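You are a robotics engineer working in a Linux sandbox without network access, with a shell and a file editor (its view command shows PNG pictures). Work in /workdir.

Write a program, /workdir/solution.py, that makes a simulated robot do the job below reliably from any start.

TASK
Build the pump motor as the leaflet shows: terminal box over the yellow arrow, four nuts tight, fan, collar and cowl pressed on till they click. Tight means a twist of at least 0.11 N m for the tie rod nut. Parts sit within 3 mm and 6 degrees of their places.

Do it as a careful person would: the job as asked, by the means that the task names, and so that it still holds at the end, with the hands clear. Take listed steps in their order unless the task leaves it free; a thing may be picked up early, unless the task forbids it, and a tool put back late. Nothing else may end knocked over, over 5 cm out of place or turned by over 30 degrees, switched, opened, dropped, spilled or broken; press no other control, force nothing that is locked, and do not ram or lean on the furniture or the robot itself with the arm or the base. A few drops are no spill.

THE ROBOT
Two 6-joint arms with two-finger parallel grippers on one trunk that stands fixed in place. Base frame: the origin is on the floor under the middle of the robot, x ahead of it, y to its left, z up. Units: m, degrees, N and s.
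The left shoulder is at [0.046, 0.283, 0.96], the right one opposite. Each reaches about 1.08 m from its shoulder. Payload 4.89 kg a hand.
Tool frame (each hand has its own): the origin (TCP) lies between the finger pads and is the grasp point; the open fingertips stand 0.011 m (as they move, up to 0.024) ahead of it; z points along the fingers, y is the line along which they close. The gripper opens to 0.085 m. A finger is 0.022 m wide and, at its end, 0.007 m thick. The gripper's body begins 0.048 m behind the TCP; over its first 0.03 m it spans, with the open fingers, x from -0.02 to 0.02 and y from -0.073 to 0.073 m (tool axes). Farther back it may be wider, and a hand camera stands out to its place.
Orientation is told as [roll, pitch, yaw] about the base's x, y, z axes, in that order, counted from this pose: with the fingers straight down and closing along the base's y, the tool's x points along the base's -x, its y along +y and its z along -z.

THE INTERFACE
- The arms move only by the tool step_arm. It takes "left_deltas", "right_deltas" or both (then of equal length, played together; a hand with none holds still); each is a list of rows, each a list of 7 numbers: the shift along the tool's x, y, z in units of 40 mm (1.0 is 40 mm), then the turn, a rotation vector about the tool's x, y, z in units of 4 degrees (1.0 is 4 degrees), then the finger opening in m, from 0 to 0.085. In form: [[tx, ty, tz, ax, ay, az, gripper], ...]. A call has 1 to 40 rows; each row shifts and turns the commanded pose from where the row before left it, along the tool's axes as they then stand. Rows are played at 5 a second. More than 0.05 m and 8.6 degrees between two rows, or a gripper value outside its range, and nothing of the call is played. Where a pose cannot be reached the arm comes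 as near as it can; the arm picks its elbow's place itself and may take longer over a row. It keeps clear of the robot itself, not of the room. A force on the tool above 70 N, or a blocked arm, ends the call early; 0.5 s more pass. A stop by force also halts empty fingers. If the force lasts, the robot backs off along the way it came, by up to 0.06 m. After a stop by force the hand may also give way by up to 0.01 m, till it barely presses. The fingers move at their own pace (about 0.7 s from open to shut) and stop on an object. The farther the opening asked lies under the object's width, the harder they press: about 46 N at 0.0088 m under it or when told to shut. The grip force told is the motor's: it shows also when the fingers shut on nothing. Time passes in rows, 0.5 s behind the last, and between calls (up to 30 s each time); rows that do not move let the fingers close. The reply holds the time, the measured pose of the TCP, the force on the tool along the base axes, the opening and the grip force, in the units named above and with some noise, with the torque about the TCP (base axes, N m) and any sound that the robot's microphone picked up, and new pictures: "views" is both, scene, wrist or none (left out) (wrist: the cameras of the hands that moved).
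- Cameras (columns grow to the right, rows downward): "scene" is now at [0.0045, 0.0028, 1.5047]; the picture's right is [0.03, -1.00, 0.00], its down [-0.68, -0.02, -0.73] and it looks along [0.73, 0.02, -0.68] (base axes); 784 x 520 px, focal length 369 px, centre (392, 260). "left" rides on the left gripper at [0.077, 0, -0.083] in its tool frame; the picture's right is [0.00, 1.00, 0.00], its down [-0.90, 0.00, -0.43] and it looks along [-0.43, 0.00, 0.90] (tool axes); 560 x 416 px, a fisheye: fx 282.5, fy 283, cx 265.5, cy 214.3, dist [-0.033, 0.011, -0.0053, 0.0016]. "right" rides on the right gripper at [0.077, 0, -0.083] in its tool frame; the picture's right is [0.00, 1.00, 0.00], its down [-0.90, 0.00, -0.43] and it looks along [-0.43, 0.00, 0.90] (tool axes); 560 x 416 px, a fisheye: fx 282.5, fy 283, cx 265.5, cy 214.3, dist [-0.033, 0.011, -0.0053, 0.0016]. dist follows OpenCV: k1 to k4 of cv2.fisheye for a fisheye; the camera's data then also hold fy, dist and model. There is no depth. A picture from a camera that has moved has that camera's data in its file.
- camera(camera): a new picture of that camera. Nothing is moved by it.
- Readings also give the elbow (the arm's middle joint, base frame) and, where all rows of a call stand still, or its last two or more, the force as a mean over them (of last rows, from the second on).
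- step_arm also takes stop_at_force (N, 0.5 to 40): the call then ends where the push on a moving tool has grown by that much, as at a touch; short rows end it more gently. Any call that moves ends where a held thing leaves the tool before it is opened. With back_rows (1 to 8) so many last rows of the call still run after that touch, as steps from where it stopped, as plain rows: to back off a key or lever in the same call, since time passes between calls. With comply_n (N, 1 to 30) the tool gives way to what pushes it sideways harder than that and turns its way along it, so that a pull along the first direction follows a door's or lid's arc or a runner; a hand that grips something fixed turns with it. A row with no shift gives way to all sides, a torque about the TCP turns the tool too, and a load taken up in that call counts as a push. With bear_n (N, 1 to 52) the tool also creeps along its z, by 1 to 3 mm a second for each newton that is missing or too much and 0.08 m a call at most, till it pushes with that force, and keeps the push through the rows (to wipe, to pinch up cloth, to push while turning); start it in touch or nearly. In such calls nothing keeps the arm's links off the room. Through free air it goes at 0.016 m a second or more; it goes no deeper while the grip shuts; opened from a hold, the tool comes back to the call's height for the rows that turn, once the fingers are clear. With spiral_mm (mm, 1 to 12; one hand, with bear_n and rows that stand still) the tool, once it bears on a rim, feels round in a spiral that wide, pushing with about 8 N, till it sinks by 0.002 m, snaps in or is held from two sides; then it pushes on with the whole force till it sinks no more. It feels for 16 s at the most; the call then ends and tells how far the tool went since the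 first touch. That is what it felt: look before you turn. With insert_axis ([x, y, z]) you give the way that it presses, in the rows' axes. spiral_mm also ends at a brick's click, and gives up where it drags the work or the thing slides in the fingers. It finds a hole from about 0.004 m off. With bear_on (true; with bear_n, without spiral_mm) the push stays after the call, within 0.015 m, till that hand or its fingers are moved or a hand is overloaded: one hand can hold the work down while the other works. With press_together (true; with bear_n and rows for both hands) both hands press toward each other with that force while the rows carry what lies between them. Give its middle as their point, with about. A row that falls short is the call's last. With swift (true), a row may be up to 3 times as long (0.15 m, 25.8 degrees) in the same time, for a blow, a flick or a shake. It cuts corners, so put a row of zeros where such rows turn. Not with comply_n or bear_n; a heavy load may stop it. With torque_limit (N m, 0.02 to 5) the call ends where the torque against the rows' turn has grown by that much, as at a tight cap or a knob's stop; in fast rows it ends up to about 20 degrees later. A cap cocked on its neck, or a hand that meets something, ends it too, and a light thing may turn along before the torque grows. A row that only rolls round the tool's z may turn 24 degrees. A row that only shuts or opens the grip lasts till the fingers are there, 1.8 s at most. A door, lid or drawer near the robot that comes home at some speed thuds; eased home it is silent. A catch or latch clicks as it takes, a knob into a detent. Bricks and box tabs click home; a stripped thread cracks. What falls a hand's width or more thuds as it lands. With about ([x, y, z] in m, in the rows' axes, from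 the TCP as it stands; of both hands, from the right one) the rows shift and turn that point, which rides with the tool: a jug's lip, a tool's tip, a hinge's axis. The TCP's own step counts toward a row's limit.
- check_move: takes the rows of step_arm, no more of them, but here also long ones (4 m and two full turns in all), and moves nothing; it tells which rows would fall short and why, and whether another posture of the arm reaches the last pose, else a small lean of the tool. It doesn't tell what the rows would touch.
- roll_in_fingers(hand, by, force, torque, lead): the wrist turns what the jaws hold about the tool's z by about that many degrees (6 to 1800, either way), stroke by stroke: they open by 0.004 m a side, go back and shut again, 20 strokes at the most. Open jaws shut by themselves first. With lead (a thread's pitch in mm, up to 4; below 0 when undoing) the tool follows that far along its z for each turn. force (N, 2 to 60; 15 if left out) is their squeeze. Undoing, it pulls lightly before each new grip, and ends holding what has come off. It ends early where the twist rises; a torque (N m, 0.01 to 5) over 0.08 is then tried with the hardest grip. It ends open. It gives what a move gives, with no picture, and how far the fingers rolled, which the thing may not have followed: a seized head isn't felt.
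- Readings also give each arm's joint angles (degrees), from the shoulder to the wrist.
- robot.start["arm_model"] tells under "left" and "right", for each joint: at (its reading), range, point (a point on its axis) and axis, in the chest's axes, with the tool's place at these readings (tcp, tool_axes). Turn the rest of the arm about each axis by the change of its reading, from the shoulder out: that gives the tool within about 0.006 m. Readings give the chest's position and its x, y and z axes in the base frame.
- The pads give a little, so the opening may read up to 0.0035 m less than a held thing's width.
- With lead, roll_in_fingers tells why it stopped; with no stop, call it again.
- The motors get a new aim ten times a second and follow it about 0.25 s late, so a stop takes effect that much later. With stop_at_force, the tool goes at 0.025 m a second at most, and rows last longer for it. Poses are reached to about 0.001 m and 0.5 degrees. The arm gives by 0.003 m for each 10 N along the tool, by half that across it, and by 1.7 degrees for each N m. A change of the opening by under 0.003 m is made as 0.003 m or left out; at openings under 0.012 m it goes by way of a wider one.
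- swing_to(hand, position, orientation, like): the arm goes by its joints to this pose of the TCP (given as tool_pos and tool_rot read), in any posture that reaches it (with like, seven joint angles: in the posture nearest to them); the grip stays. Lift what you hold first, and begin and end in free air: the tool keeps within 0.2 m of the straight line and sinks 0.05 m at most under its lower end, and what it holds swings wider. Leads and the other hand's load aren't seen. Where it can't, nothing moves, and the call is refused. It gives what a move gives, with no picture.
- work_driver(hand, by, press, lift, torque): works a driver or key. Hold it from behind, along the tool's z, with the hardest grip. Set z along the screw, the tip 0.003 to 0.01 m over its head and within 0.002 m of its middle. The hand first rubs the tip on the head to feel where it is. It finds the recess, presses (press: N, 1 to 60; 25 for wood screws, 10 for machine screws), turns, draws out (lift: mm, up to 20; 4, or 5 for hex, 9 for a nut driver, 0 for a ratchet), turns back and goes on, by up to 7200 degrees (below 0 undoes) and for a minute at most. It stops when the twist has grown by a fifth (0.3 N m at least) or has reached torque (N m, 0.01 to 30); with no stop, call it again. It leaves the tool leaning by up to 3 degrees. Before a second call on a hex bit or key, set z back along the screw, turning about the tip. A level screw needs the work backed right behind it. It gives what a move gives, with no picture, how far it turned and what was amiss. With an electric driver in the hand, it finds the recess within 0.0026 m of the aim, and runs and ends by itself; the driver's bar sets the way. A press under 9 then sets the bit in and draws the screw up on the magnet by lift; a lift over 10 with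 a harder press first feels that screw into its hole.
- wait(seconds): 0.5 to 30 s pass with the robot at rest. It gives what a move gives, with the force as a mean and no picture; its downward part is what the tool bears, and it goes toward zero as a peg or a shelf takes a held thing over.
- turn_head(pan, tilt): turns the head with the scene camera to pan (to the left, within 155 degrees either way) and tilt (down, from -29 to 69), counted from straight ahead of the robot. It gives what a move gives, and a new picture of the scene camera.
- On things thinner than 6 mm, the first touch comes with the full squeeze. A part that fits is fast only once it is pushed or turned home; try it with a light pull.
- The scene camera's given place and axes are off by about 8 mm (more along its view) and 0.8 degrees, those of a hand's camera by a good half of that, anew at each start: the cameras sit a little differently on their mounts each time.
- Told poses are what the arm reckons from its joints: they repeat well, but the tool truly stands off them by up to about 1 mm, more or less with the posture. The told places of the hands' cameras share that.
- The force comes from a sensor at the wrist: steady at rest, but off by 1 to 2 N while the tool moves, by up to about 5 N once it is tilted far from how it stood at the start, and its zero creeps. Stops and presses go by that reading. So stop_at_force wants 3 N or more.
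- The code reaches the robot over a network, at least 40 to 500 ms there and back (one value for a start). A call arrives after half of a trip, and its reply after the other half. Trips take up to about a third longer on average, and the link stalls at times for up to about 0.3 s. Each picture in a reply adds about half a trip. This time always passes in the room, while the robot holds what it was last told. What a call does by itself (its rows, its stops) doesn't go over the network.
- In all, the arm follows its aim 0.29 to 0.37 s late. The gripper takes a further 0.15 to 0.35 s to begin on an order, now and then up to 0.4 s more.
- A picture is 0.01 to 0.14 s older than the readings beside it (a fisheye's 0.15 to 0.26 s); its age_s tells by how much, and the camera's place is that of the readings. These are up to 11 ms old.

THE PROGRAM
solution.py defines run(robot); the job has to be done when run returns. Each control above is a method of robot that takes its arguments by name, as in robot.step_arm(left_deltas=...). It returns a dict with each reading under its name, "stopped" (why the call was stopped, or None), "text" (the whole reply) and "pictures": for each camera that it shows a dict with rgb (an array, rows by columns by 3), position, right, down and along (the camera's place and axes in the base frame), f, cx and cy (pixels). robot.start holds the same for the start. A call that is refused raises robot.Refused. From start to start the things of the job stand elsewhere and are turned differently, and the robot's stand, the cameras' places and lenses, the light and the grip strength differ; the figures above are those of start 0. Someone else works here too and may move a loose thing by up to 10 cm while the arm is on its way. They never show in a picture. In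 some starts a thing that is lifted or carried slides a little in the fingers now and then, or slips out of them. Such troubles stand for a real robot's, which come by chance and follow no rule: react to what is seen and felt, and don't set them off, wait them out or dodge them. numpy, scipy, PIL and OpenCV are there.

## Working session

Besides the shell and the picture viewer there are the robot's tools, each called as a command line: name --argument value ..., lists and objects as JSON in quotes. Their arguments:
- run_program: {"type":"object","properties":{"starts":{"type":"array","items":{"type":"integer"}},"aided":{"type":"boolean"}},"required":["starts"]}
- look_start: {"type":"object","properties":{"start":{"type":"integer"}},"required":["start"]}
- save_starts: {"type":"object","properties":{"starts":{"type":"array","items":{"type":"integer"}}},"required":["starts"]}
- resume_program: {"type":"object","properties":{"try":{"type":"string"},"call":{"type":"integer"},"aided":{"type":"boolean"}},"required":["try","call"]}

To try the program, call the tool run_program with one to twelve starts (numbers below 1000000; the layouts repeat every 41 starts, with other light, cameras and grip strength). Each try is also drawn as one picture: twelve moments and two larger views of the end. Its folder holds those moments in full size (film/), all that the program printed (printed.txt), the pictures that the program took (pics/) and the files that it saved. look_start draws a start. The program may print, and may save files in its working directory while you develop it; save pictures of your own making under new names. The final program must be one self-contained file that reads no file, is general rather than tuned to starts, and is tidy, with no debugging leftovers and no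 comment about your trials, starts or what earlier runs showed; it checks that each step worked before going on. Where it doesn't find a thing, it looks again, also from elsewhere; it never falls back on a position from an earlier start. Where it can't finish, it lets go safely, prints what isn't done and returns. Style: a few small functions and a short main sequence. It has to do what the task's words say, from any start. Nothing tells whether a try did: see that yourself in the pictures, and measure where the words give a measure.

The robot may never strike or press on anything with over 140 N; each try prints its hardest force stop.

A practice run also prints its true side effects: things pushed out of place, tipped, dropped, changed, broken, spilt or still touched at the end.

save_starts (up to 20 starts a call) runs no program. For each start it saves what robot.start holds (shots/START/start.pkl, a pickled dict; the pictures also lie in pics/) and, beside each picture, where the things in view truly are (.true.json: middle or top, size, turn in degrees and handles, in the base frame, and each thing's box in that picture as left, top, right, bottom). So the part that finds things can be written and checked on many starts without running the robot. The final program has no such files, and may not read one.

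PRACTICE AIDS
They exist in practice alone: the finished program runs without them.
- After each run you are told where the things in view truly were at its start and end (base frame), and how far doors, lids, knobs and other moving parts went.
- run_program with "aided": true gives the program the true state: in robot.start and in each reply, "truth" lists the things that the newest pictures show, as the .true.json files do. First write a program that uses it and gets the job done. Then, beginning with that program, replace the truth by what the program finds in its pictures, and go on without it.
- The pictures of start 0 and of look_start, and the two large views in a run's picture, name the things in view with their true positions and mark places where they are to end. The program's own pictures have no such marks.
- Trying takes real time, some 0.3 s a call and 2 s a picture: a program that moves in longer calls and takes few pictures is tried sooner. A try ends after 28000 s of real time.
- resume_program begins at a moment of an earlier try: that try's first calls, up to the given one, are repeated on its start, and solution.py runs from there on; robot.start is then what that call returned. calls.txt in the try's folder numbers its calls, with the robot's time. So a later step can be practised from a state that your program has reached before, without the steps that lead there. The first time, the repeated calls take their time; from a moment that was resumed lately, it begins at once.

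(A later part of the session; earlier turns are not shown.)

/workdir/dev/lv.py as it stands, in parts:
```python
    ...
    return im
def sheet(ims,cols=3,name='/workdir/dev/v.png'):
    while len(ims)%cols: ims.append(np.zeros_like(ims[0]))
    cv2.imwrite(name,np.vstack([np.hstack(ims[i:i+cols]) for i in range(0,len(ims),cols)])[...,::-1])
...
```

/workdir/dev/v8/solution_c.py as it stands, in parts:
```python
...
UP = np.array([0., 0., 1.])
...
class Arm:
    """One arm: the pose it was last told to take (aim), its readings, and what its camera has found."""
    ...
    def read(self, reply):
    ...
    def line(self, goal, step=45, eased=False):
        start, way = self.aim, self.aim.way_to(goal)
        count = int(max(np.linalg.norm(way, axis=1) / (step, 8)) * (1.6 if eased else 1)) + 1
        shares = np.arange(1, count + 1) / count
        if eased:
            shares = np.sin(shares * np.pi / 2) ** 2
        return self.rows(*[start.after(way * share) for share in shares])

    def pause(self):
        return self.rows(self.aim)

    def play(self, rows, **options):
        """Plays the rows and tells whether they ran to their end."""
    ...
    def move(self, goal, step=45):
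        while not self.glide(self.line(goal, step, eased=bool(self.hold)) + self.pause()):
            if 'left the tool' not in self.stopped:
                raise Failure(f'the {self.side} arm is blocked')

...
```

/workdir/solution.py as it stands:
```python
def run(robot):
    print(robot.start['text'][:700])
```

resume_program --try "068_start90" --call 1018

```text
start 90: the program ran to its end; ended at 2045 s after 0 calls; force stops 1, the hardest at 70 N; side effects: none; picture: runs/069_start90/film.png
truly, at the start (base frame, m): wave washer middle [0.73, 0.37, 0.755], turned -90.0 degrees; orange-sealed bearing middle [0.741, 0.211, 0.745], turned -100.0 degrees; orange-sealed bearing middle [0.76, 0.303, 0.745], turned -97.0 degrees; motor rotor middle [0.87, 0.24, 0.825], turned -90.0 degrees; upright stator housing middle [0.931, -0.125, 0.778], turned -66.0 degrees; rear end shield middle [0.855, 0.395, 0.749], turned -78.0 degrees; tie rod nut middle [0.689, -0.123, 0.745], turned -122.0 degrees; tie rod nut middle [0.731, -0.127, 0.745], turned -94.0 degrees; tie rod nut middle [0.715, -0.171, 0.745], turned -89.0 degrees; cooling fan middle [0.852, -0.281, 0.751], turned -68.0 degrees; fan collar middle [0.731, -0.242, 0.744], turned -91.0 degrees; fan cowl middle [1.002, -0.269, 0.765], turned -88.0 degrees; nut driver middle [0.754, 0.053, 0.755], turned -84.0 degrees
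truly, at the end (base frame, m): wave washer middle [0.851, 0.04, 0.783], turned -83.0 degrees; orange-sealed bearing middle [0.851, 0.04, 0.789], turned -83.0 degrees; orange-sealed bearing middle [0.85, 0.04, 0.871], turned -57.0 degrees; motor rotor middle [0.85, 0.04, 0.838], turned -77.0 degrees; upright stator housing middle [0.838, 0.039, 0.83], turned -91.0 degrees; rear end shield middle [0.85, 0.04, 0.873], turned -90.0 degrees; tie rod nut middle [0.889, 0.001, 0.881], turned -104.0 degrees; tie rod nut middle [0.889, 0.079, 0.881], turned -116.0 degrees; tie rod nut middle [0.811, 0.001, 0.881], turned -100.0 degrees; tie rod nut middle [0.811, 0.079, 0.881], turned -37.0 degrees; cooling fan middle [0.85, 0.04, 0.897], turned -48.0 degrees; fan collar middle [0.85, 0.04, 0.912], turned -77.0 degrees; fan cowl middle [1.029, -0.045, 0.765], turned -131.0 degrees; nut driver middle [0.754, 0.053, 0.755], turned -84.0 degrees
every row is in reach
```

```bash
cd /workdir; cp dev/v8/solution_c.py solution.py
```

```text
(no output)
```

```bash
cd /workdir; cmp solution.py dev/v8/solution_c.py && cat > solution.py <<'E'
def run(robot):
    print(robot.start['text'][:700])
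E
```

```text
(no output)
```

resume_program --try "068_start90" --call 844

```text
start 90: the program ran to its end; ended at 1812 s after 0 calls; force stops 1, the hardest at 70 N; side effects: none; picture: runs/070_start90/film.png
truly, at the start (base frame, m): wave washer middle [0.73, 0.37, 0.755], turned -90.0 degrees; orange-sealed bearing middle [0.741, 0.211, 0.745], turned -100.0 degrees; orange-sealed bearing middle [0.76, 0.303, 0.745], turned -97.0 degrees; motor rotor middle [0.87, 0.24, 0.825], turned -90.0 degrees; upright stator housing middle [0.931, -0.125, 0.778], turned -66.0 degrees; rear end shield middle [0.855, 0.395, 0.749], turned -78.0 degrees; tie rod nut middle [0.689, -0.123, 0.745], turned -122.0 degrees; tie rod nut middle [0.731, -0.127, 0.745], turned -94.0 degrees; tie rod nut middle [0.715, -0.171, 0.745], turned -89.0 degrees; cooling fan middle [0.852, -0.281, 0.751], turned -68.0 degrees; fan collar middle [0.731, -0.242, 0.744], turned -91.0 degrees; fan cowl middle [1.002, -0.269, 0.765], turned -88.0 degrees; nut driver middle [0.754, 0.053, 0.755], turned -84.0 degrees
truly, at the end (base frame, m): wave washer middle [0.851, 0.04, 0.783], turned -83.0 degrees; orange-sealed bearing middle [0.851, 0.04, 0.789], turned -83.0 degrees; orange-sealed bearing middle [0.85, 0.04, 0.871], turned -57.0 degrees; motor rotor middle [0.85, 0.04, 0.838], turned -77.0 degrees; upright stator housing middle [0.838, 0.039, 0.83], turned -91.0 degrees; rear end shield middle [0.85, 0.04, 0.873], turned -90.0 degrees; tie rod nut middle [0.889, 0.001, 0.881], turned -104.0 degrees; tie rod nut middle [0.889, 0.079, 0.881], turned -116.0 degrees; tie rod nut middle [0.811, 0.001, 0.881], turned -100.0 degrees; tie rod nut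 middle [0.811, 0.079, 0.881], turned -37.0 degrees; cooling fan middle [0.85, 0.04, 0.897], turned -48.0 degrees; fan collar middle [0.85, 0.04, 0.912], turned -77.0 degrees; fan cowl middle [1.029, -0.045, 0.765], turned -131.0 degrees; nut driver middle [0.754, 0.053, 0.755], turned -84.0 degrees; leaflet middle [1.194, -0.206, 0.873], turned -95.0 degrees
time_s: 1811.9
left_tool_pos: [0.5194, 0.3301, 1.0395]
left_tool_rot: [0.1, 0.0, 0.0]
left_ft_force: [-0.1, -0.4, 0.2]
left_torque: [0.1, 0.02, -0.02]
left_gripper_width: 0.0235
left_finger_force: 0.1
left_joint angles: [-5.5, -4.0, 0.0, 109.1, 105.1, 90.1, -5.5]
left_elbow: [0.0308, 0.4099, 1.3839]
right_tool_pos: [0.8716, -0.0121, 0.9906]
right_tool_rot: [-0.1, -30.3, 26.8]
right_ft_force: [0.5, 0.6, 1.5]
right_torque: [-0.06, 0.22, 0.0]
right_gripper_width: 0.0
right_finger_force: 30.2
right_joint angles: [16.9, 46.7, 0.0, 58.3, 134.9, 85.2, -8.6]
right_elbow: [0.354, -0.3228, 1.2509]
right joints allow a turn about the tool's z of: [180.0, -160.0]
chest position: [-0.0, -0.0, 0.9602]
che
```

```bash
cd /workdir; cp dev/v8/solution_c.py solution.py
```

```text
(no output)
```

```bash
cd /workdir; cmp solution.py dev/v8/solution_c.py && cat > solution.py <<'E'
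def run(robot):
    print(robot.start.get('stopped'), '|', robot.start.get('heard'), '|', robot.start['text'][700:1400])
E
```

```text
(no output)
```

resume_program --try "068_start90" --call 844

```text
start 90: the program ran to its end; ended at 1813 s after 0 calls; force stops 0; side effects: mo cowl is still touched; picture: runs/071_start90/film.png
truly, at the start (base frame, m): wave washer middle [0.73, 0.37, 0.755], turned -90.0 degrees; orange-sealed bearing middle [0.741, 0.211, 0.745], turned -100.0 degrees; orange-sealed bearing middle [0.76, 0.303, 0.745], turned -97.0 degrees; motor rotor middle [0.87, 0.24, 0.825], turned -90.0 degrees; upright stator housing middle [0.931, -0.125, 0.778], turned -66.0 degrees; rear end shield middle [0.855, 0.395, 0.749], turned -78.0 degrees; tie rod nut middle [0.689, -0.123, 0.745], turned -122.0 degrees; tie rod nut middle [0.731, -0.127, 0.745], turned -94.0 degrees; tie rod nut middle [0.715, -0.171, 0.745], turned -89.0 degrees; cooling fan middle [0.852, -0.281, 0.751], turned -68.0 degrees; fan collar middle [0.731, -0.242, 0.744], turned -91.0 degrees; fan cowl middle [1.002, -0.269, 0.765], turned -88.0 degrees; nut driver middle [0.754, 0.053, 0.755], turned -84.0 degrees
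truly, at the end (base frame, m): upright stator housing middle [0.838, 0.039, 0.83], turned -91.0 degrees; rear end shield middle [0.85, 0.04, 0.873], turned -90.0 degrees; tie rod nut middle [0.889, 0.001, 0.881], turned -104.0 degrees; tie rod nut middle [0.811, 0.001, 0.881], turned -100.0 degrees; tie rod nut middle [0.811, 0.079, 0.881], turned -37.0 degrees; cooling fan middle [0.85, 0.04, 0.897], turned -48.0 degrees; fan cowl middle [0.85, 0.04, 0.956], turned -68.0 degrees; nut driver middle [0.754, 0.053, 0.755], turned -84.0 degrees; leaflet middle [1.194, -0.206, 0.873], turned -95.0 degrees
None | None | est axes: [[1.0, 0.0, 0.0], [0.0, 1.0, 0.0], [0.0, 0.0, 1.0]]
head pan, tilt: [1.2, 42.1]
stops so far: 1, the hardest at 70 N
```

```bash
cd /workdir; cp dev/v8/solution_c.py solution.py; python - <<'E'
# call durations of start 90 against a try without a force stop, step by step between pictures
import itertools
def groups(r):
    L=[l.split() for l in open(f'/workdir/runs/{r}/calls.txt')]; out=[];cur=[];t=0
    for l in L:
        d=float(l[1])-t; t=float(l[1])
        if l[3]=='camera': out.append((int(l[0]),cur)); cur=[]
        elif l[3]=='step_arm': cur.append(round(d,1))
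    return [(n,c) for n,c in out if 8<len(c)<60]
for r in ('068_start90','068_start87'):
    print(r)
    for n,c in groups(r)[:13]: print(' ',n,len(c),*c)
E
```

```text
068_start90
  86 14 2.1 2.9 1.9 2.1 3.6 3.9 1.4 7.9 2.5 1.8 1.9 1.3 2.1 1.3
  137 40 2.1 2.8 2.6 2.1 3.6 2.9 1.6 8.1 2.4 1.6 1.5 1.5 1.7 1.5 1.9 2.5 1.5 1.6 6.5 2.4 1.5 1.5 1.5 1.5 1.5 1.5 1.4 1.5 1.5 1.5 1.5 1.6 1.5 1.5 1.5 2.1 2.5 1.7 3.3 2.2
  163 21 2.0 2.9 1.7 2.1 2.3 2.8 6.0 1.5 3.1 2.5 1.5 1.5 1.5 1.7 1.7 1.7 1.9 3.3 1.9 4.4 1.3
  210 20 2.1 2.9 2.0 2.4 3.6 3.1 1.7 8.6 2.5 1.4 1.5 1.5 1.7 2.6 1.9 2.0 3.7 1.7 2.5 1.3
  235 20 2.1 2.9 1.9 2.0 3.8 3.3 1.5 4.0 2.6 1.4 1.5 1.5 1.5 1.7 1.7 1.8 1.9 1.7 2.9 1.3
  275 35 2.2 2.9 2.5 2.1 3.6 3.9 1.5 4.1 2.5 1.4 1.5 1.5 1.7 1.7 1.9 1.8 1.7 1.9 2.9 2.3 1.5 1.5 1.5 1.5 1.6 1.5 2.2 1.5 2.0 1.5 1.8 3.3 1.7 2.7 1.3
  317 37 1.7 2.9 1.9 2.0 3.8 3.2 1.5 3.1 2.4 1.7 1.9 1.3 1.5 1.8 4.3 5.1 5.3 5.4 5.7 5.2 5.0 5.2 5.3 5.4 5.2 5.6 5.7 5.0 5.6 5.1 5.4 1.7 1.8 1.7 1.8 3.2 1.4
  359 37 1.7 2.9 1.6 2.1 3.5 2.9 1.5 3.1 2.5 1.7 1.9 1.2 1.5 1.9 4.1 5.7 4.7 5.1 5.1 4.9 5.3 5.3 5.1 4.9 4.9 5.1 4.9 5.3 5.3 5.2 4.7 1.7 1.9 1.6 1.5 2.3 1.3
  401 37 1.7 2.9 1.6 2.2 3.5 3.4 1.5 3.2 2.5 1.7 1.9 1.3 1.5 1.9 4.3 4.9 5.6 5.5 5.0 5.1 4.9 5.0 4.7 5.1 4.9 4.9 4.9 5.1 4.8 4.9 5.0 1.7 2.1 1.7 1.7 2.0 1.4
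  783 24 2.1 2.8 2.0 2.0 3.6 3.6 1.5 2.9 2.4 1.5 1.7 1.4 1.6 1.5 1.4 1.5 1.4 2.0 1.6 1.9 1.5 1.3 2.7 1.3
  808 20 2.0 2.9 1.8 2.1 3.5 3.5 1.5 1.9 2.5 1.5 1.5 1.5 1.5 1.7 1.7 1.9 1.5 1.8 2.8 1.3
  821 9 2.1 2.9 2.5 2.0 3.7 2.1 2.4 2.6 1.3
  848 9 2.1 2.8 2.5 2.1 3.7 2.8 2.3 2.9 1.3
068_start87
  86 14 1.8 2.8 1.8 2.0 3.3 3.9 1.3 7.8 2.4 2.1 1.8 1.1 2.0 1.2
  133 36 1.9 2.9 2.5 2.0 3.6 3.4 1.4 8.0 2.3 1.4 1.4 1.4 1.6 1.6 1.6 2.4 1.3 1.8 6.5 2.6 1.4 1.4 1.4 1.3 1.4 1.4 1.4 1.5 2.3 1.3 1.9 1.4 2.4 1.6 2.3 1.2
  159 21 1.8 2.8 1.8 2.0 2.2 2.6 6.0 1.3 3.2 2.4 1.4 1.3 1.4 1.8 2.3 1.8 1.6 3.1 2.2 3.4 1.2
  175 10 2.0 2.8 1.7 3.9 2.0 1.6 2.1 2.2 3.0 1.2
  214 20 1.9 2.8 1.8 2.9 3.5 2.8 1.4 7.6 2.4 1.4 1.4 1.4 1.5 3.0 1.8 1.8 3.5 1.8 2.2 1.2
  239 20 1.8 2.8 2.5 1.9 3.6 3.2 1.4 4.0 2.3 1.4 1.4 1.3 1.4 1.6 1.6 1.7 1.9 1.5 3.0 1.2
  279 35 1.9 2.8 2.4 2.0 3.4 4.0 1.5 3.9 2.4 1.4 1.4 1.3 1.6 1.6 1.8 1.8 1.8 1.7 2.9 2.4 1.3 1.4 1.4 1.4 1.3 1.4 1.4 1.4 1.8 2.1 1.7 3.2 1.6 2.5 1.2
  321 37 1.5 2.8 1.6 2.0 3.6 3.5 1.4 3.2 2.4 1.6 1.8 1.2 1.4 1.7 4.3 5.1 4.9 5.0 5.9 5.4 5.2 5.1 5.3 5.4 5.2 5.2 5.9 5.3 5.3 5.1 5.0 1.9 1.8 1.6 1.6 3.1 1.2
  363 37 1.6 2.9 1.8 1.9 3.6 2.6 1.4 3.2 2.8 1.6 1.8 1.1 1.4 1.8 3.9 5.0 4.8 5.3 4.8 4.8 5.0 5.0 5.0 5.0 5.0 4.6 5.0 5.0 5.2 5.0 4.7 1.6 1.8 1.6 1.5 2.5 1.2
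  405 37 1.5 2.8 1.9 2.0 3.6 3.0 1.4 3.0 2.4 2.2 1.8 1.2 1.4 1.8 4.1 5.1 4.8 4.6 4.8 5.0 4.9 5.0 5.0 5.4 4.8 5.0 4.9 4.6 5.0 4.8 5.2 2.1 1.8 1.6 1.6 2.5 1.2
  766 21 1.9 2.7 1.8 2.0 3.6 3.6 1.4 2.8 2.4 1.3 1.4 1.4 1.4 1.3 1.7 1.5 1.8 1.6 1.1 2.8 1.2
  796 25 1.8 2.8 1.6 2.0 3.5 3.6 1.4 1.8 2.1 1.4 1.4 2.2 1.4 1.4 2.6 1.4 1.3 1.4 1.4 1.6 1.8 1.3 1.8 2.8 1.2
```

```bash
cd /workdir; sed -n 92,138p runs/068_start90/calls.txt | awk '{printf "%s:%s:%s ", $1, $2, substr($4,1,2)}'; cmp solution.py dev/v8/solution_c.py && cat > solution.py <<'E'
def run(robot):
    s = robot.start
    print(s.get('stopped'), s['left_tool_pos'], s['left_ft_force'], s['left_gripper_width'], s['text'][-60:])
E
```

```text
92:188.4:ca 93:195.9:st 94:197.2:st 95:197.7:ca 96:199.8:st 97:202.6:st 98:205.2:st 99:207.3:st 100:210.9:st 101:213.8:st 102:215.4:st 103:223.5:st 104:225.9:st 105:227.5:st 106:229.0:st 107:230.5:st 108:232.2:st 109:233.7:st 110:235.6:st 111:238.1:st 112:239.6:st 113:241.2:st 114:247.7:st 115:250.1:st 116:251.6:st 117:253.1:st 118:254.6:st 119:256.1:st 120:257.6:st 121:259.1:st 122:260.5:st 123:262.0:st 124:263.5:st 125:265.0:st 126:266.5:st 127:268.1:st 128:269.6:st 129:271.1:st 130:272.6:st 131:274.7:st 132:275.5:ch 133:278.0:st 134:279.7:st 135:283.0:st 136:285.2:st 137:285.6:ca 138:289.1:st 
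```

resume_program --try "068_start90" --call 133

```text
start 90: the program ran to its end; ended at 278 s after 0 calls; force stops 1, the hardest at 70 N; side effects: none; picture: runs/072_start90/film.png
truly, at the start (base frame, m): wave washer middle [0.73, 0.37, 0.755], turned -90.0 degrees; orange-sealed bearing middle [0.741, 0.211, 0.745], turned -100.0 degrees; orange-sealed bearing middle [0.76, 0.303, 0.745], turned -97.0 degrees; motor rotor middle [0.87, 0.24, 0.825], turned -90.0 degrees; upright stator housing middle [0.931, -0.125, 0.778], turned -66.0 degrees; rear end shield middle [0.855, 0.395, 0.749], turned -78.0 degrees; tie rod nut middle [0.689, -0.123, 0.745], turned -122.0 degrees; tie rod nut middle [0.731, -0.127, 0.745], turned -94.0 degrees; tie rod nut middle [0.715, -0.171, 0.745], turned -89.0 degrees; cooling fan middle [0.852, -0.281, 0.751], turned -68.0 degrees; fan collar middle [0.731, -0.242, 0.744], turned -91.0 degrees; fan cowl middle [1.002, -0.269, 0.765], turned -88.0 degrees; nut driver middle [0.754, 0.053, 0.755], turned -84.0 degrees
truly, at the end (base frame, m): wave washer middle [0.851, 0.04, 0.783], turned -83.0 degrees; orange-sealed bearing middle [0.851, 0.04, 0.789], turned -83.0 degrees; orange-sealed bearing middle [0.76, 0.303, 0.745], turned -97.0 degrees; motor rotor middle [0.87, 0.24, 0.825], turned -90.0 degrees; upright stator housing middle [0.931, -0.125, 0.778], turned -66.0 degrees; rear end shield middle [0.855, 0.395, 0.749], turned -78.0 degrees; tie rod nut middle [0.689, -0.123, 0.745], turned -122.0 degrees; tie rod nut middle [0.731, -0.127, 0.745], turned -94.0 degrees; tie rod nut middle [0.715, -0.171, 0.745], turned -89.0 degrees; cooling fan middle [0.852, -0.281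, 0.751], turned -68.0 degrees; fan collar middle [0.731, -0.242, 0.744], turned -91.0 degrees; fan cowl middle [1.002, -0.269, 0.765], turned -88.0 degrees; nut driver middle [0.754, 0.053, 0.755], turned -84.0 degrees; leaflet middle [1.194, -0.206, 0.873], turned -95.0 degrees
None [0.8501, 0.0394, 0.9594] [-0.5, 0.4, 0.2] 0.0135  pan, tilt: [1.2, 42.1]
stops so far: 1, the hardest at 70 N
```

```bash
cd /workdir; cp dev/v8/solution_c.py solution.py
```

```text
(no output)
```

```bash
cd /workdir; python - <<'E'
s=open('dev/v8/solution_c.py').read()
s+='''

def run(robot):
    arm = Arm(robot, 'left'); arm.opening = 14
    print('start', arm.pose.at, arm.force, arm.width, arm.stopped)
    for i in range(14):
        arm.play(arm.line(arm.aim + UP * -3) + arm.pause())
        print(i, arm.pose.at, 'aim %.1f' % arm.aim.at[2], arm.force, arm.width, arm.stopped)
        if arm.stopped or arm.force[2] > 55: break
    arm.move(arm.pose + UP * 20)
'''
open('solution.py','w').write(s)
E
```

```text
(no output)
```

resume_program --try "068_start90" --call 114

```text
start 90: the program ran to its end; ended at 273 s after 16 calls; force stops 0; side effects: none; picture: runs/073_start90/film.png
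truly, at the start (base frame, m): wave washer middle [0.73, 0.37, 0.755], turned -90.0 degrees; orange-sealed bearing middle [0.741, 0.211, 0.745], turned -100.0 degrees; orange-sealed bearing middle [0.76, 0.303, 0.745], turned -97.0 degrees; motor rotor middle [0.87, 0.24, 0.825], turned -90.0 degrees; upright stator housing middle [0.931, -0.125, 0.778], turned -66.0 degrees; rear end shield middle [0.855, 0.395, 0.749], turned -78.0 degrees; tie rod nut middle [0.689, -0.123, 0.745], turned -122.0 degrees; tie rod nut middle [0.731, -0.127, 0.745], turned -94.0 degrees; tie rod nut middle [0.715, -0.171, 0.745], turned -89.0 degrees; cooling fan middle [0.852, -0.281, 0.751], turned -68.0 degrees; fan collar middle [0.731, -0.242, 0.744], turned -91.0 degrees; fan cowl middle [1.002, -0.269, 0.765], turned -88.0 degrees; nut driver middle [0.754, 0.053, 0.755], turned -84.0 degrees
truly, at the end (base frame, m): wave washer middle [0.851, 0.04, 0.783], turned -83.0 degrees; orange-sealed bearing middle [0.851, 0.04, 0.789], turned -83.0 degrees; orange-sealed bearing middle [0.76, 0.303, 0.745], turned -97.0 degrees; motor rotor middle [0.87, 0.24, 0.825], turned -90.0 degrees; upright stator housing middle [0.931, -0.125, 0.778], turned -66.0 degrees; rear end shield middle [0.855, 0.395, 0.749], turned -78.0 degrees; tie rod nut middle [0.689, -0.123, 0.745], turned -122.0 degrees; tie rod nut middle [0.731, -0.127, 0.745], turned -94.0 degrees; tie rod nut middle [0.715, -0.171, 0.745], turned -89.0 degrees; cooling fan middle [0.852, -0.281, 0.751], turned -68.0 degrees; fan collar middle [0.731, -0.242, 0.744], turned -91.0 degrees; fan cowl middle [1.002, -0.269, 0.765], turned -88.0 degrees; nut driver middle [0.754, 0.053, 0.755], turned -84.0 degrees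; leaflet middle [1.194, -0.206, 0.873], turned -95.0 degrees
start [850.3  39.2 829.7] [-0.4  0.3  0.9] 13.5 None
0 [850.3  39.3 826.4] aim 826.7 [-0.4  0.1  0.6] 13.5 None
1 [850.3  39.2 823.9] aim 823.7 [-0.6  0.4  2.1] 13.5 None
2 [850.3  39.1 823.9] aim 820.7 [-2.   0.8  7.9] 14.0 None
3 [850.3  39.2 823.9] aim 817.7 [-3.3  1.9 13.3] 14.0 None
4 [850.3  39.2 822.5] aim 814.7 [-4.1  2.4 15.7] 14.0 None
5 [850.3  39.1 822.5] aim 811.7 [-5.4  2.5 20.5] 14.0 None
6 [850.3  39.1 822.4] aim 808.7 [-6.9  2.9 25.8] 14.0 None
7 [850.3  39.3 819.6] aim 805.7 [-7.   3.2 26.8] 14.0 None
8 [850.6  39.1 818.5] aim 802.7 [-7.1  2.8 29.5] 14.0 None
9 [850.6  39.  818.5] aim 799.7 [-8.7  3.6 34.3] 14.5 None
10 [850.6  38.9 818.5] aim 796.7 [-9.6  4.2 39.6] 14.5 None
11 [850.5  38.8 818.5] aim 793.7 [-11.1   4.5  44.9] 14.7 None
12 [850.5  38.7 818.4] aim 790.7 [-12.2   5.   50.1] 14.7 None
13 [850.1  39.3 817.3] aim 787.7 [-12.7   5.4  53.2] 26.0 None
```

```bash
cd /workdir; cp dev/v8/solution_c.py solution.py; grep -h "pushed False bearin\|pushed False rear" runs/060_*/notes.txt | grep "w1[34]\|w2[34]" | sed 's/.*togo/togo/' | tr '\n' ';'
```

```text
togo (-0.1 -0.7 -5.8) w14.0 F(-10 2 42);togo (-0.1 0.0 -1.8) w23.6 F(-8 2 43);togo (0.5 -0.7 -5.0) w14.8 F(-9 1 44);togo (0.7 -0.4 -3.4) w14.0 F(-5 1 42);togo (0.0 -0.5 -5.1) w14.4 F(-11 4 45);togo (-0.2 0.2 -0.1) w23.6 F(-6 2 49);togo (0.0 -0.3 -0.2) w14.3 F(-13 4 46);togo (0.0 0.0 -0.6) w23.2 F(-4 1 44);togo (0.2 -0.9 -5.7) w13.9 F(-10 3 42);togo (-0.2 -0.2 -0.1) w23.6 F(-6 4 48);togo (0.6 -0.4 -5.1) w14.4 F(-10 4 44);togo (0.4 -0.2 -1.1) w14.0 F(-7 2 49);togo (-0.1 -0.3 1.1) w14.7 F(-10 2 43);togo (0.1 -0.1 -5.6) w14.1 F(-10 3 44);togo (-0.2 0.0 0.0) w23.5 F(-6 3 44);togo (0.4 -0.2 -5.6) w14.4 F(-10 5 43);togo (-0.4 0.1 -2.0) w24.8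 F(-4 1 44);
```

```bash
cd /workdir; python - <<'E'
s=open('dev/v8/solution_c.py').read()
s+='''

def run(robot):
    arm = Arm(robot, 'left'); arm.opening = 14; rest = arm.force[2]
    print('start', arm.pose.at, arm.force, arm.width, arm.stopped)
    for i in range(20):
        if arm.force[2] - rest > 40: break
        arm.play(arm.line(arm.aim + UP * -3) + arm.pause())
        print(i, arm.pose.at, 'aim %.1f' % arm.aim.at[2], arm.force, arm.width, arm.stopped)
    arm.move(arm.pose + UP * 20)
'''
open('solution.py','w').write(s)
E
```

```text
(no output)
```

resume_program --try "068_start90" --call 115

```text
start 90: the program ran to its end; ended at 274 s after 16 calls; force stops 1, the hardest at 70 N; side effects: none; picture: runs/074_start90/film.png
truly, at the start (base frame, m): wave washer middle [0.73, 0.37, 0.755], turned -90.0 degrees; orange-sealed bearing middle [0.741, 0.211, 0.745], turned -100.0 degrees; orange-sealed bearing middle [0.76, 0.303, 0.745], turned -97.0 degrees; motor rotor middle [0.87, 0.24, 0.825], turned -90.0 degrees; upright stator housing middle [0.931, -0.125, 0.778], turned -66.0 degrees; rear end shield middle [0.855, 0.395, 0.749], turned -78.0 degrees; tie rod nut middle [0.689, -0.123, 0.745], turned -122.0 degrees; tie rod nut middle [0.731, -0.127, 0.745], turned -94.0 degrees; tie rod nut middle [0.715, -0.171, 0.745], turned -89.0 degrees; cooling fan middle [0.852, -0.281, 0.751], turned -68.0 degrees; fan collar middle [0.731, -0.242, 0.744], turned -91.0 degrees; fan cowl middle [1.002, -0.269, 0.765], turned -88.0 degrees; nut driver middle [0.754, 0.053, 0.755], turned -84.0 degrees
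truly, at the end (base frame, m): orange-sealed bearing middle [0.851, 0.04, 0.789], turned -83.0 degrees; orange-sealed bearing middle [0.76, 0.303, 0.745], turned -97.0 degrees; motor rotor middle [0.87, 0.24, 0.825], turned -90.0 degrees; upright stator housing middle [0.931, -0.125, 0.778], turned -66.0 degrees; rear end shield middle [0.855, 0.395, 0.749], turned -78.0 degrees; tie rod nut middle [0.689, -0.123, 0.745], turned -122.0 degrees; tie rod nut middle [0.731, -0.127, 0.745], turned -94.0 degrees; tie rod nut middle [0.715, -0.171, 0.745], turned -89.0 degrees; tie rod nut middle [0.782, -0.108, 0.745], turned -62.0 degrees; cooling fan middle [0.852, -0.281, 0.751], turned -68.0 degrees; fan collar middle [0.731, -0.242, 0.744], turned -91.0 degrees; fan cowl middle [1.002, -0.269, 0.765], turned -88.0 degrees; nut driver middle [0.754, 0.053, 0.755], turned -84.0 degrees; leaflet middle [1.194, -0.206, 0.873], turned -95.0 degrees
start [850.2  39.1 824.2] [-0.6  0.6  1.6] 13.5 stopped in row 7 (left hand): the force on the tool changed by as much as was asked; the commanded pose now lies on the row's line, as far along as the tool got
0 [850.2  39.1 824.2] aim 821.2 [-1.8  0.5  5.6] 14.0 None
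1 [850.2  39.1 824.2] aim 818.2 [-3.1  1.2 10.7] 14.0 None
2 [850.1  39.1 823.5] aim 815.2 [-4.   2.2 15.1] 14.0 None
3 [850.3  39.2 821.9] aim 812.2 [-4.9  2.5 18.6] 14.0 None
4 [850.3  39.1 821.9] aim 809.2 [-6.4  2.8 23.5] 14.0 None
5 [850.3  39.2 820.8] aim 806.2 [-7.3  3.1 26.8] 14.0 None
6 [850.3  38.8 818.9] aim 818.9 [-2.3  0.4  3.2] 13.5 stopped in row 2 (left hand): the force on the tool passed its limit at 70 N (the readings are from after the stop); the commanded pose is now the measured one
7 [850.8  38.7 818.9] aim 815.9 [-1.4  0.8  8. ] 13.5 None
8 [850.8  38.7 818.9] aim 812.9 [-2.9  1.5 13.3] 13.5 None
9 [850.8  38.6 818.8] aim 809.9 [-3.9  1.8 18.5] 14.0 None
10 [850.7  38.6 818.8] aim 806.9 [-5.1  2.2 24. ] 14.0 None
11 [850.7  38.7 818.8] aim 803.9 [-6.3  1.1 29. ] 14.0 None
12 [850.7  38.5 818.7] aim 800.9 [-7.3  2.8 32.4] 14.0 None
13 [850.7  38.6 818.7] aim 797.9 [-8.1  1.6 37.4] 14.0 None
14 [850.7  38.5 818.7] aim 794.9 [-9.4  2.2 44.4] 14.5 None
```

```bash
cd /workdir; cp dev/v8/solution_c.py solution.py
```

```text
(no output)
```

```bash
cd /workdir; python - <<'E'
import cv2,numpy as np,glob
ims=[]
for s in range(79,91):
    f=sorted(glob.glob(f'runs/068_start{s}/film/*.png'))[-1]
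    im=cv2.imread(f); h,w=im.shape[:2]
    c=cv2.resize(im[int(.33*h):int(.66*h),int(.30*w):int(.72*w)],(640,334),interpolation=cv2.INTER_CUBIC)
    cv2.putText(c,str(s),(5,25),0,0.8,(0,255,255),2); ims.append(c)
cv2.imwrite('dev/v.png',np.vstack([np.hstack(ims[i:i+3]) for i in range(0,12,3)]))
# the program's last close look at the motor in tries with slips
E
cmp solution.py runs/068_start79/solution.py && echo same as tested; grep -n "note\|open(\|pickle\|truth\|print(" solution.py
```

```text
same as tested
734:    """Plans a grip, notes it among those tried, and tells whether it has taken the part."""
1039:            print(f'Looking again: {slip}.')
1058:        print('Done: the motor is built.')
1060:        print(f'Not done: {trouble}. Still to fit:', ', '.join(step.kind.name for step in job.todo))
1066:        print(f'The hand could not be taken clear: {trouble}.')
```

View /workdir/dev/v.png

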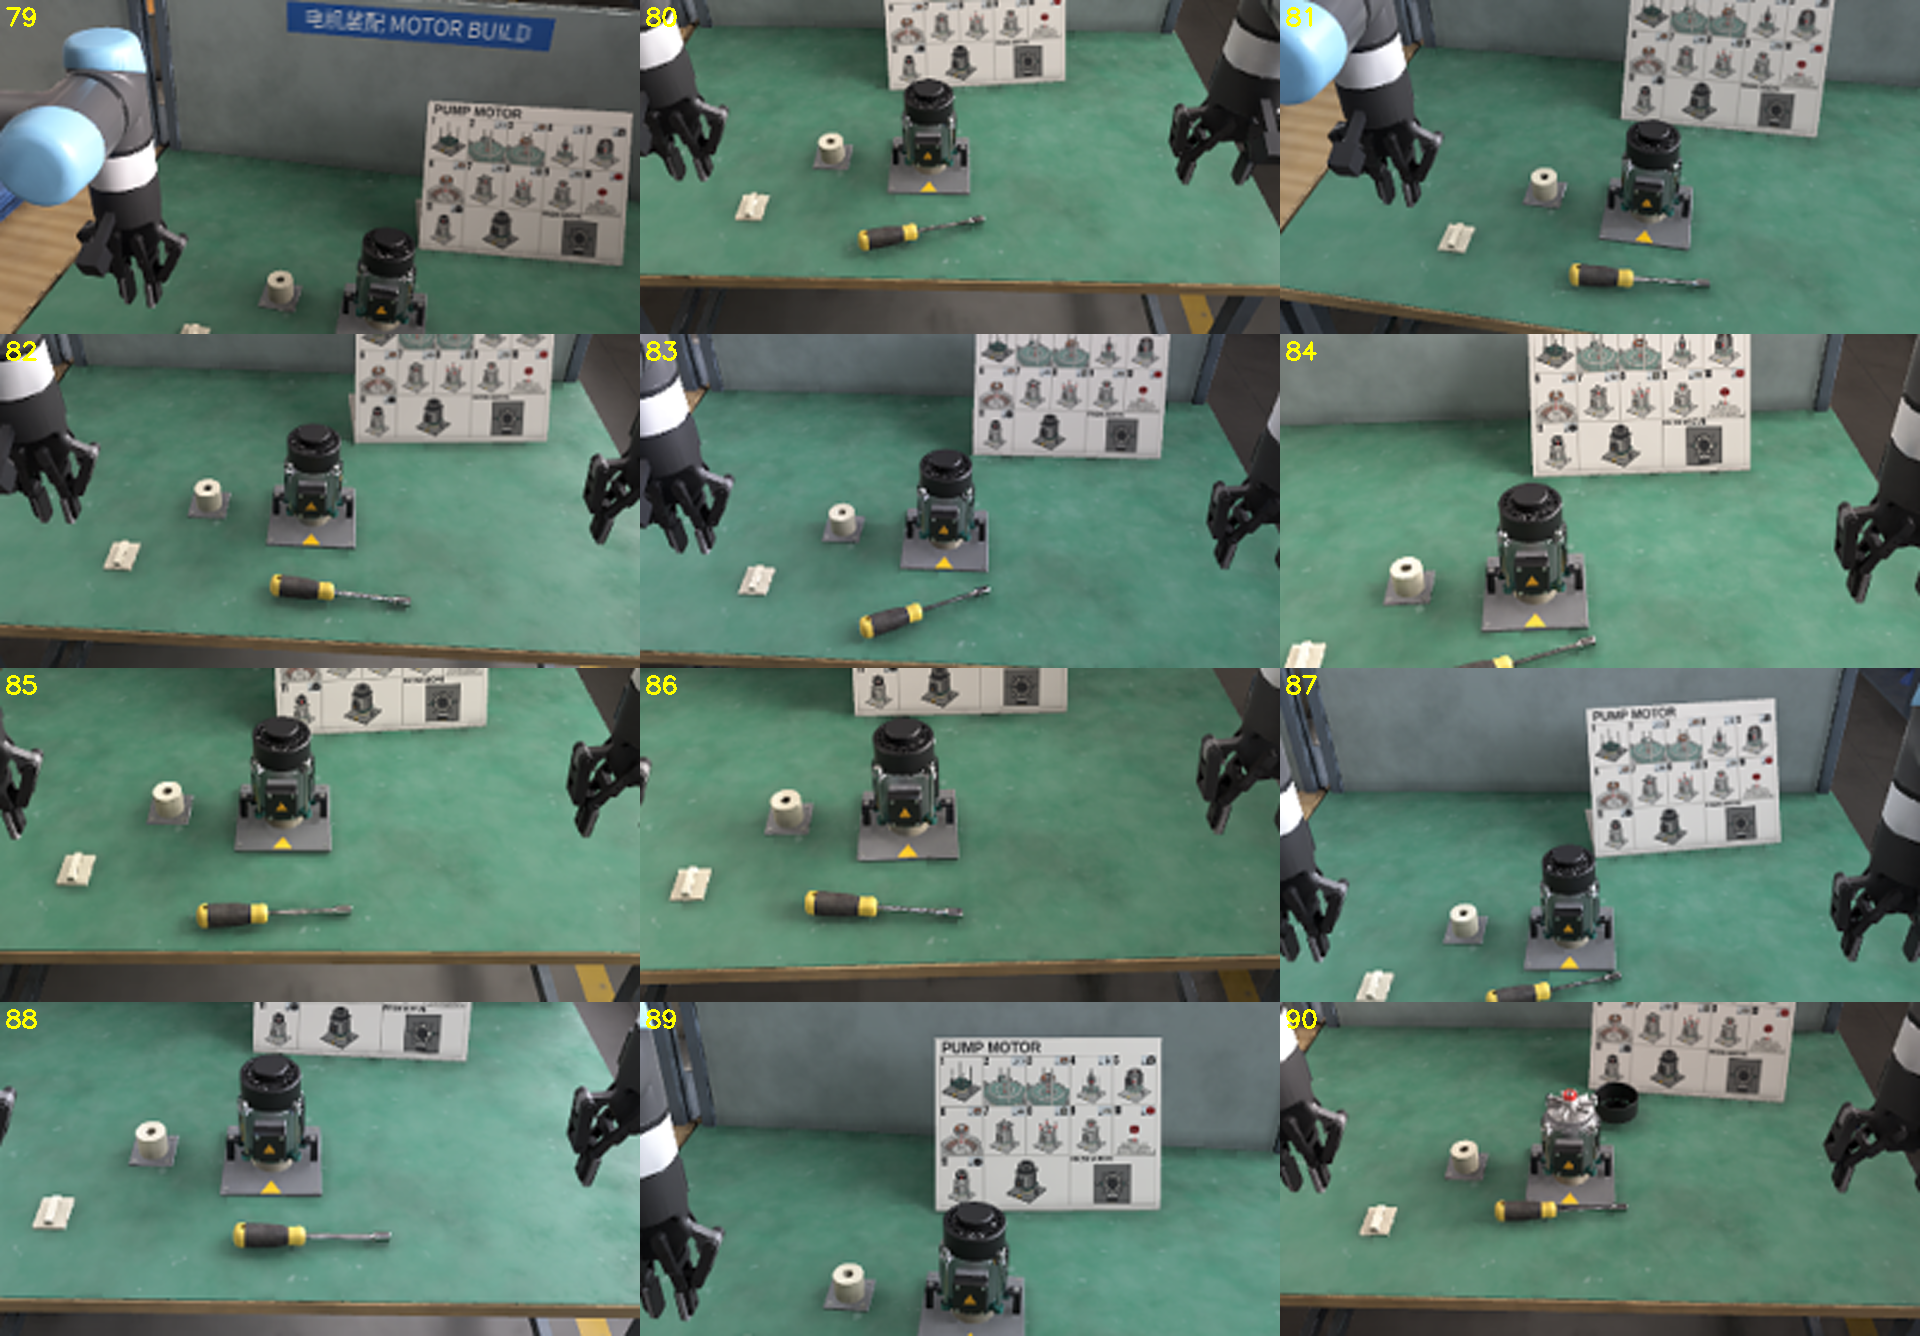

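```bash
cd /workdir; python - <<'E'
import cv2,numpy as np,glob,os
ims=[]
def add(f,t):
    im=cv2.resize(cv2.imread(f),(560,400),interpolation=cv2.INTER_AREA); cv2.putText(im,t,(5,25),0,0.7,(0,255,255),2); ims.append(im)
for s in (79,89): add(sorted(glob.glob(f'runs/068_start{s}/film/*.png'))[-1],f'{s} end')
def pics(s,side): return sorted(glob.glob(f'runs/068_start{s}/pics/*_{side}.png'),key=lambda f:int(os.path.basename(f).split('_')[0]))
for s in (88,89):
    L=pics(s,'left'); print(s,[os.path.basename(f)[:3] for f in L])
    for f in (L[-7],L[-5],L[-3]): add(f,f'{s} {os.path.basename(f)}')
R=pics(83,'right'); print([os.path.basename(f)[:3] for f in R])
for f in (R[-10],R[-8],R[-6],R[-2]): add(f,f'83 {os.path.basename(f)}')
cv2.imwrite('dev/v.png',cv2.resize(np.vstack([np.hstack(ims[i:i+4]) for i in range(0,12,4)]),None,fx=.88,fy=.88,interpolation=cv2.INTER_AREA))
E
```

```text
88 ['000', '044', '048', '052', '056', '060', '064', '067', '071', '075', '078', '084', '089', '108', '115', '119', '161', '165', '219', '222', '233', '236', '239', '243', '248', '252', '275', '279', '284', '287', '290', '293', '299', '302', '363', '366', '369', '372', '377', '381']
89 ['000', '043', '047', '050', '054', '058', '061', '065', '069', '072', '076', '083', '087', '106', '113', '116', '159', '163', '216', '219', '229', '232', '235', '238', '244', '247', '271', '274']
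['000', '004', '008', '011', '015', '019', '022', '026', '029', '033', '036', '186', '189', '200', '203', '207', '210', '216', '219', '313', '316', '359', '363', '373', '376', '379', '382', '388', '391', '433', '436', '478', '481', '491', '494', '497', '500', '506', '509', '845', '848', '875', '878', '902', '906']
```

View /workdir/dev/v.png

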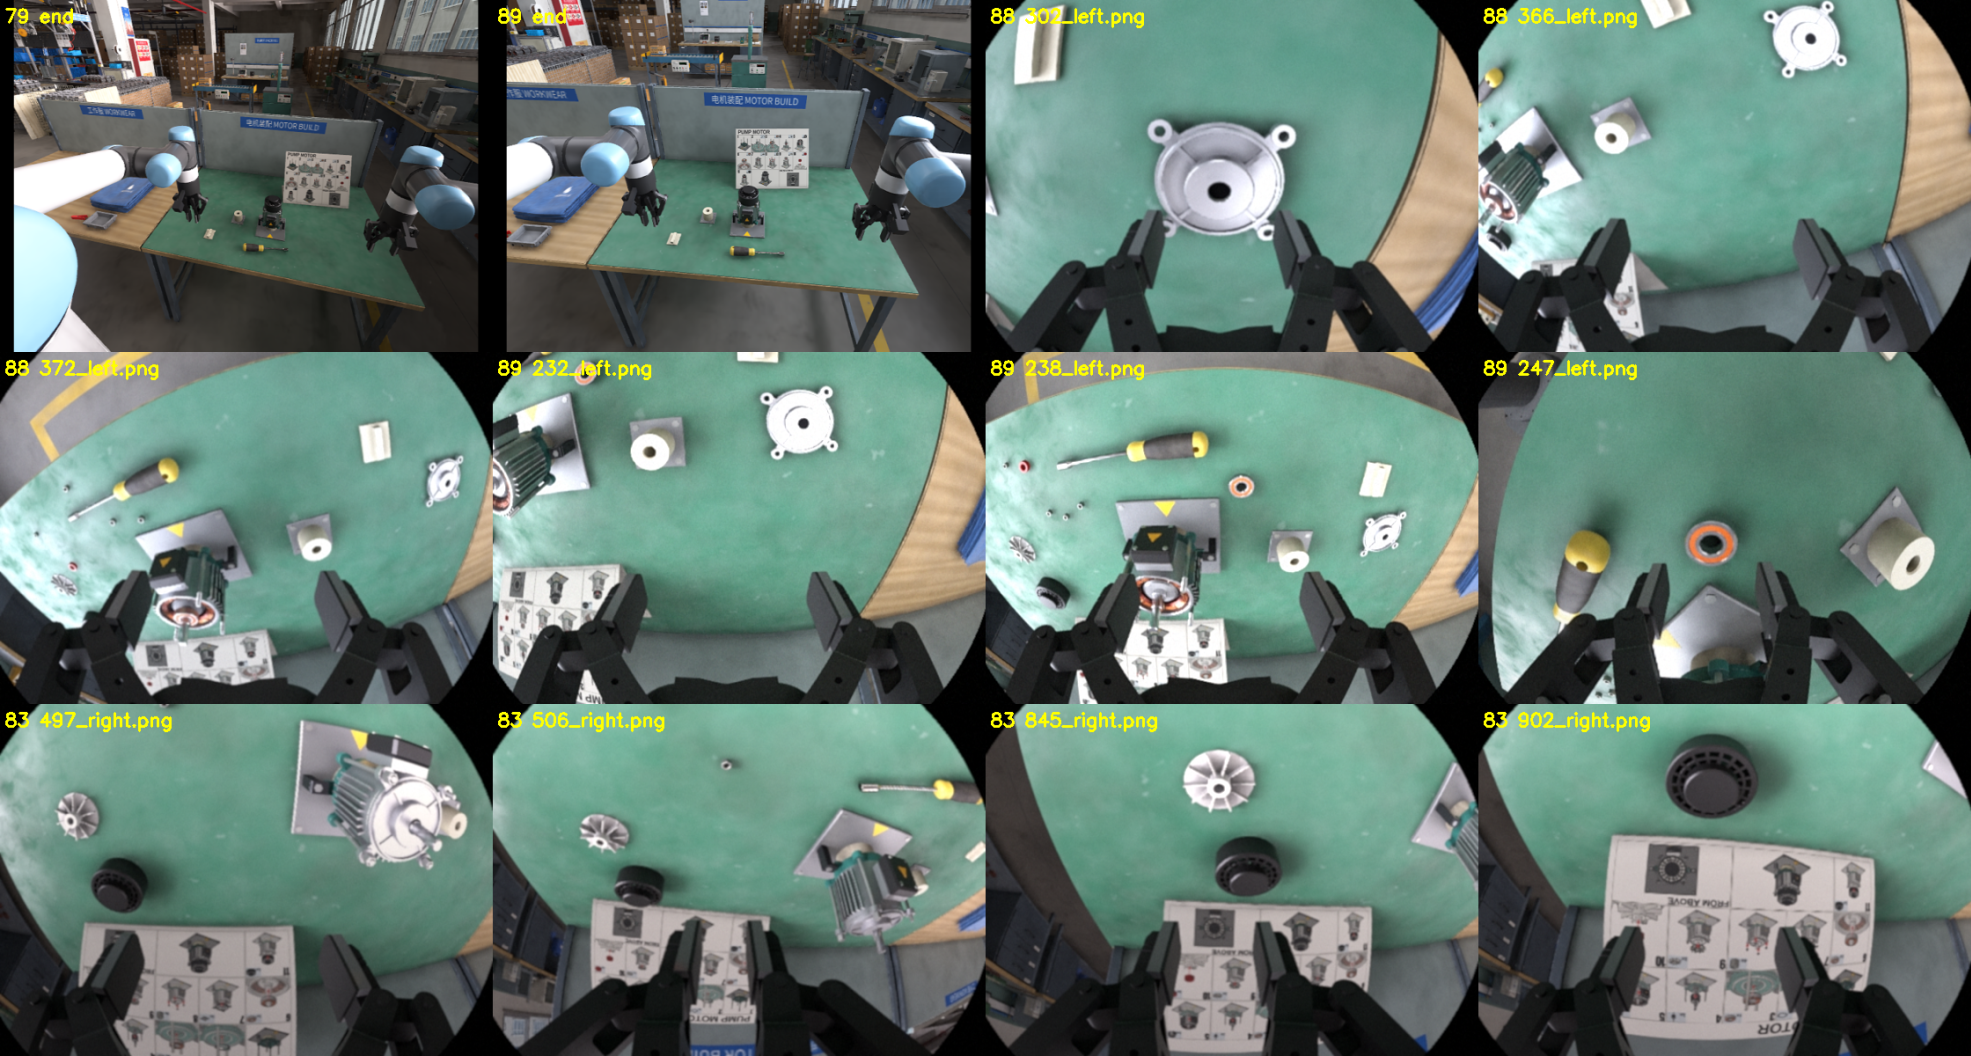

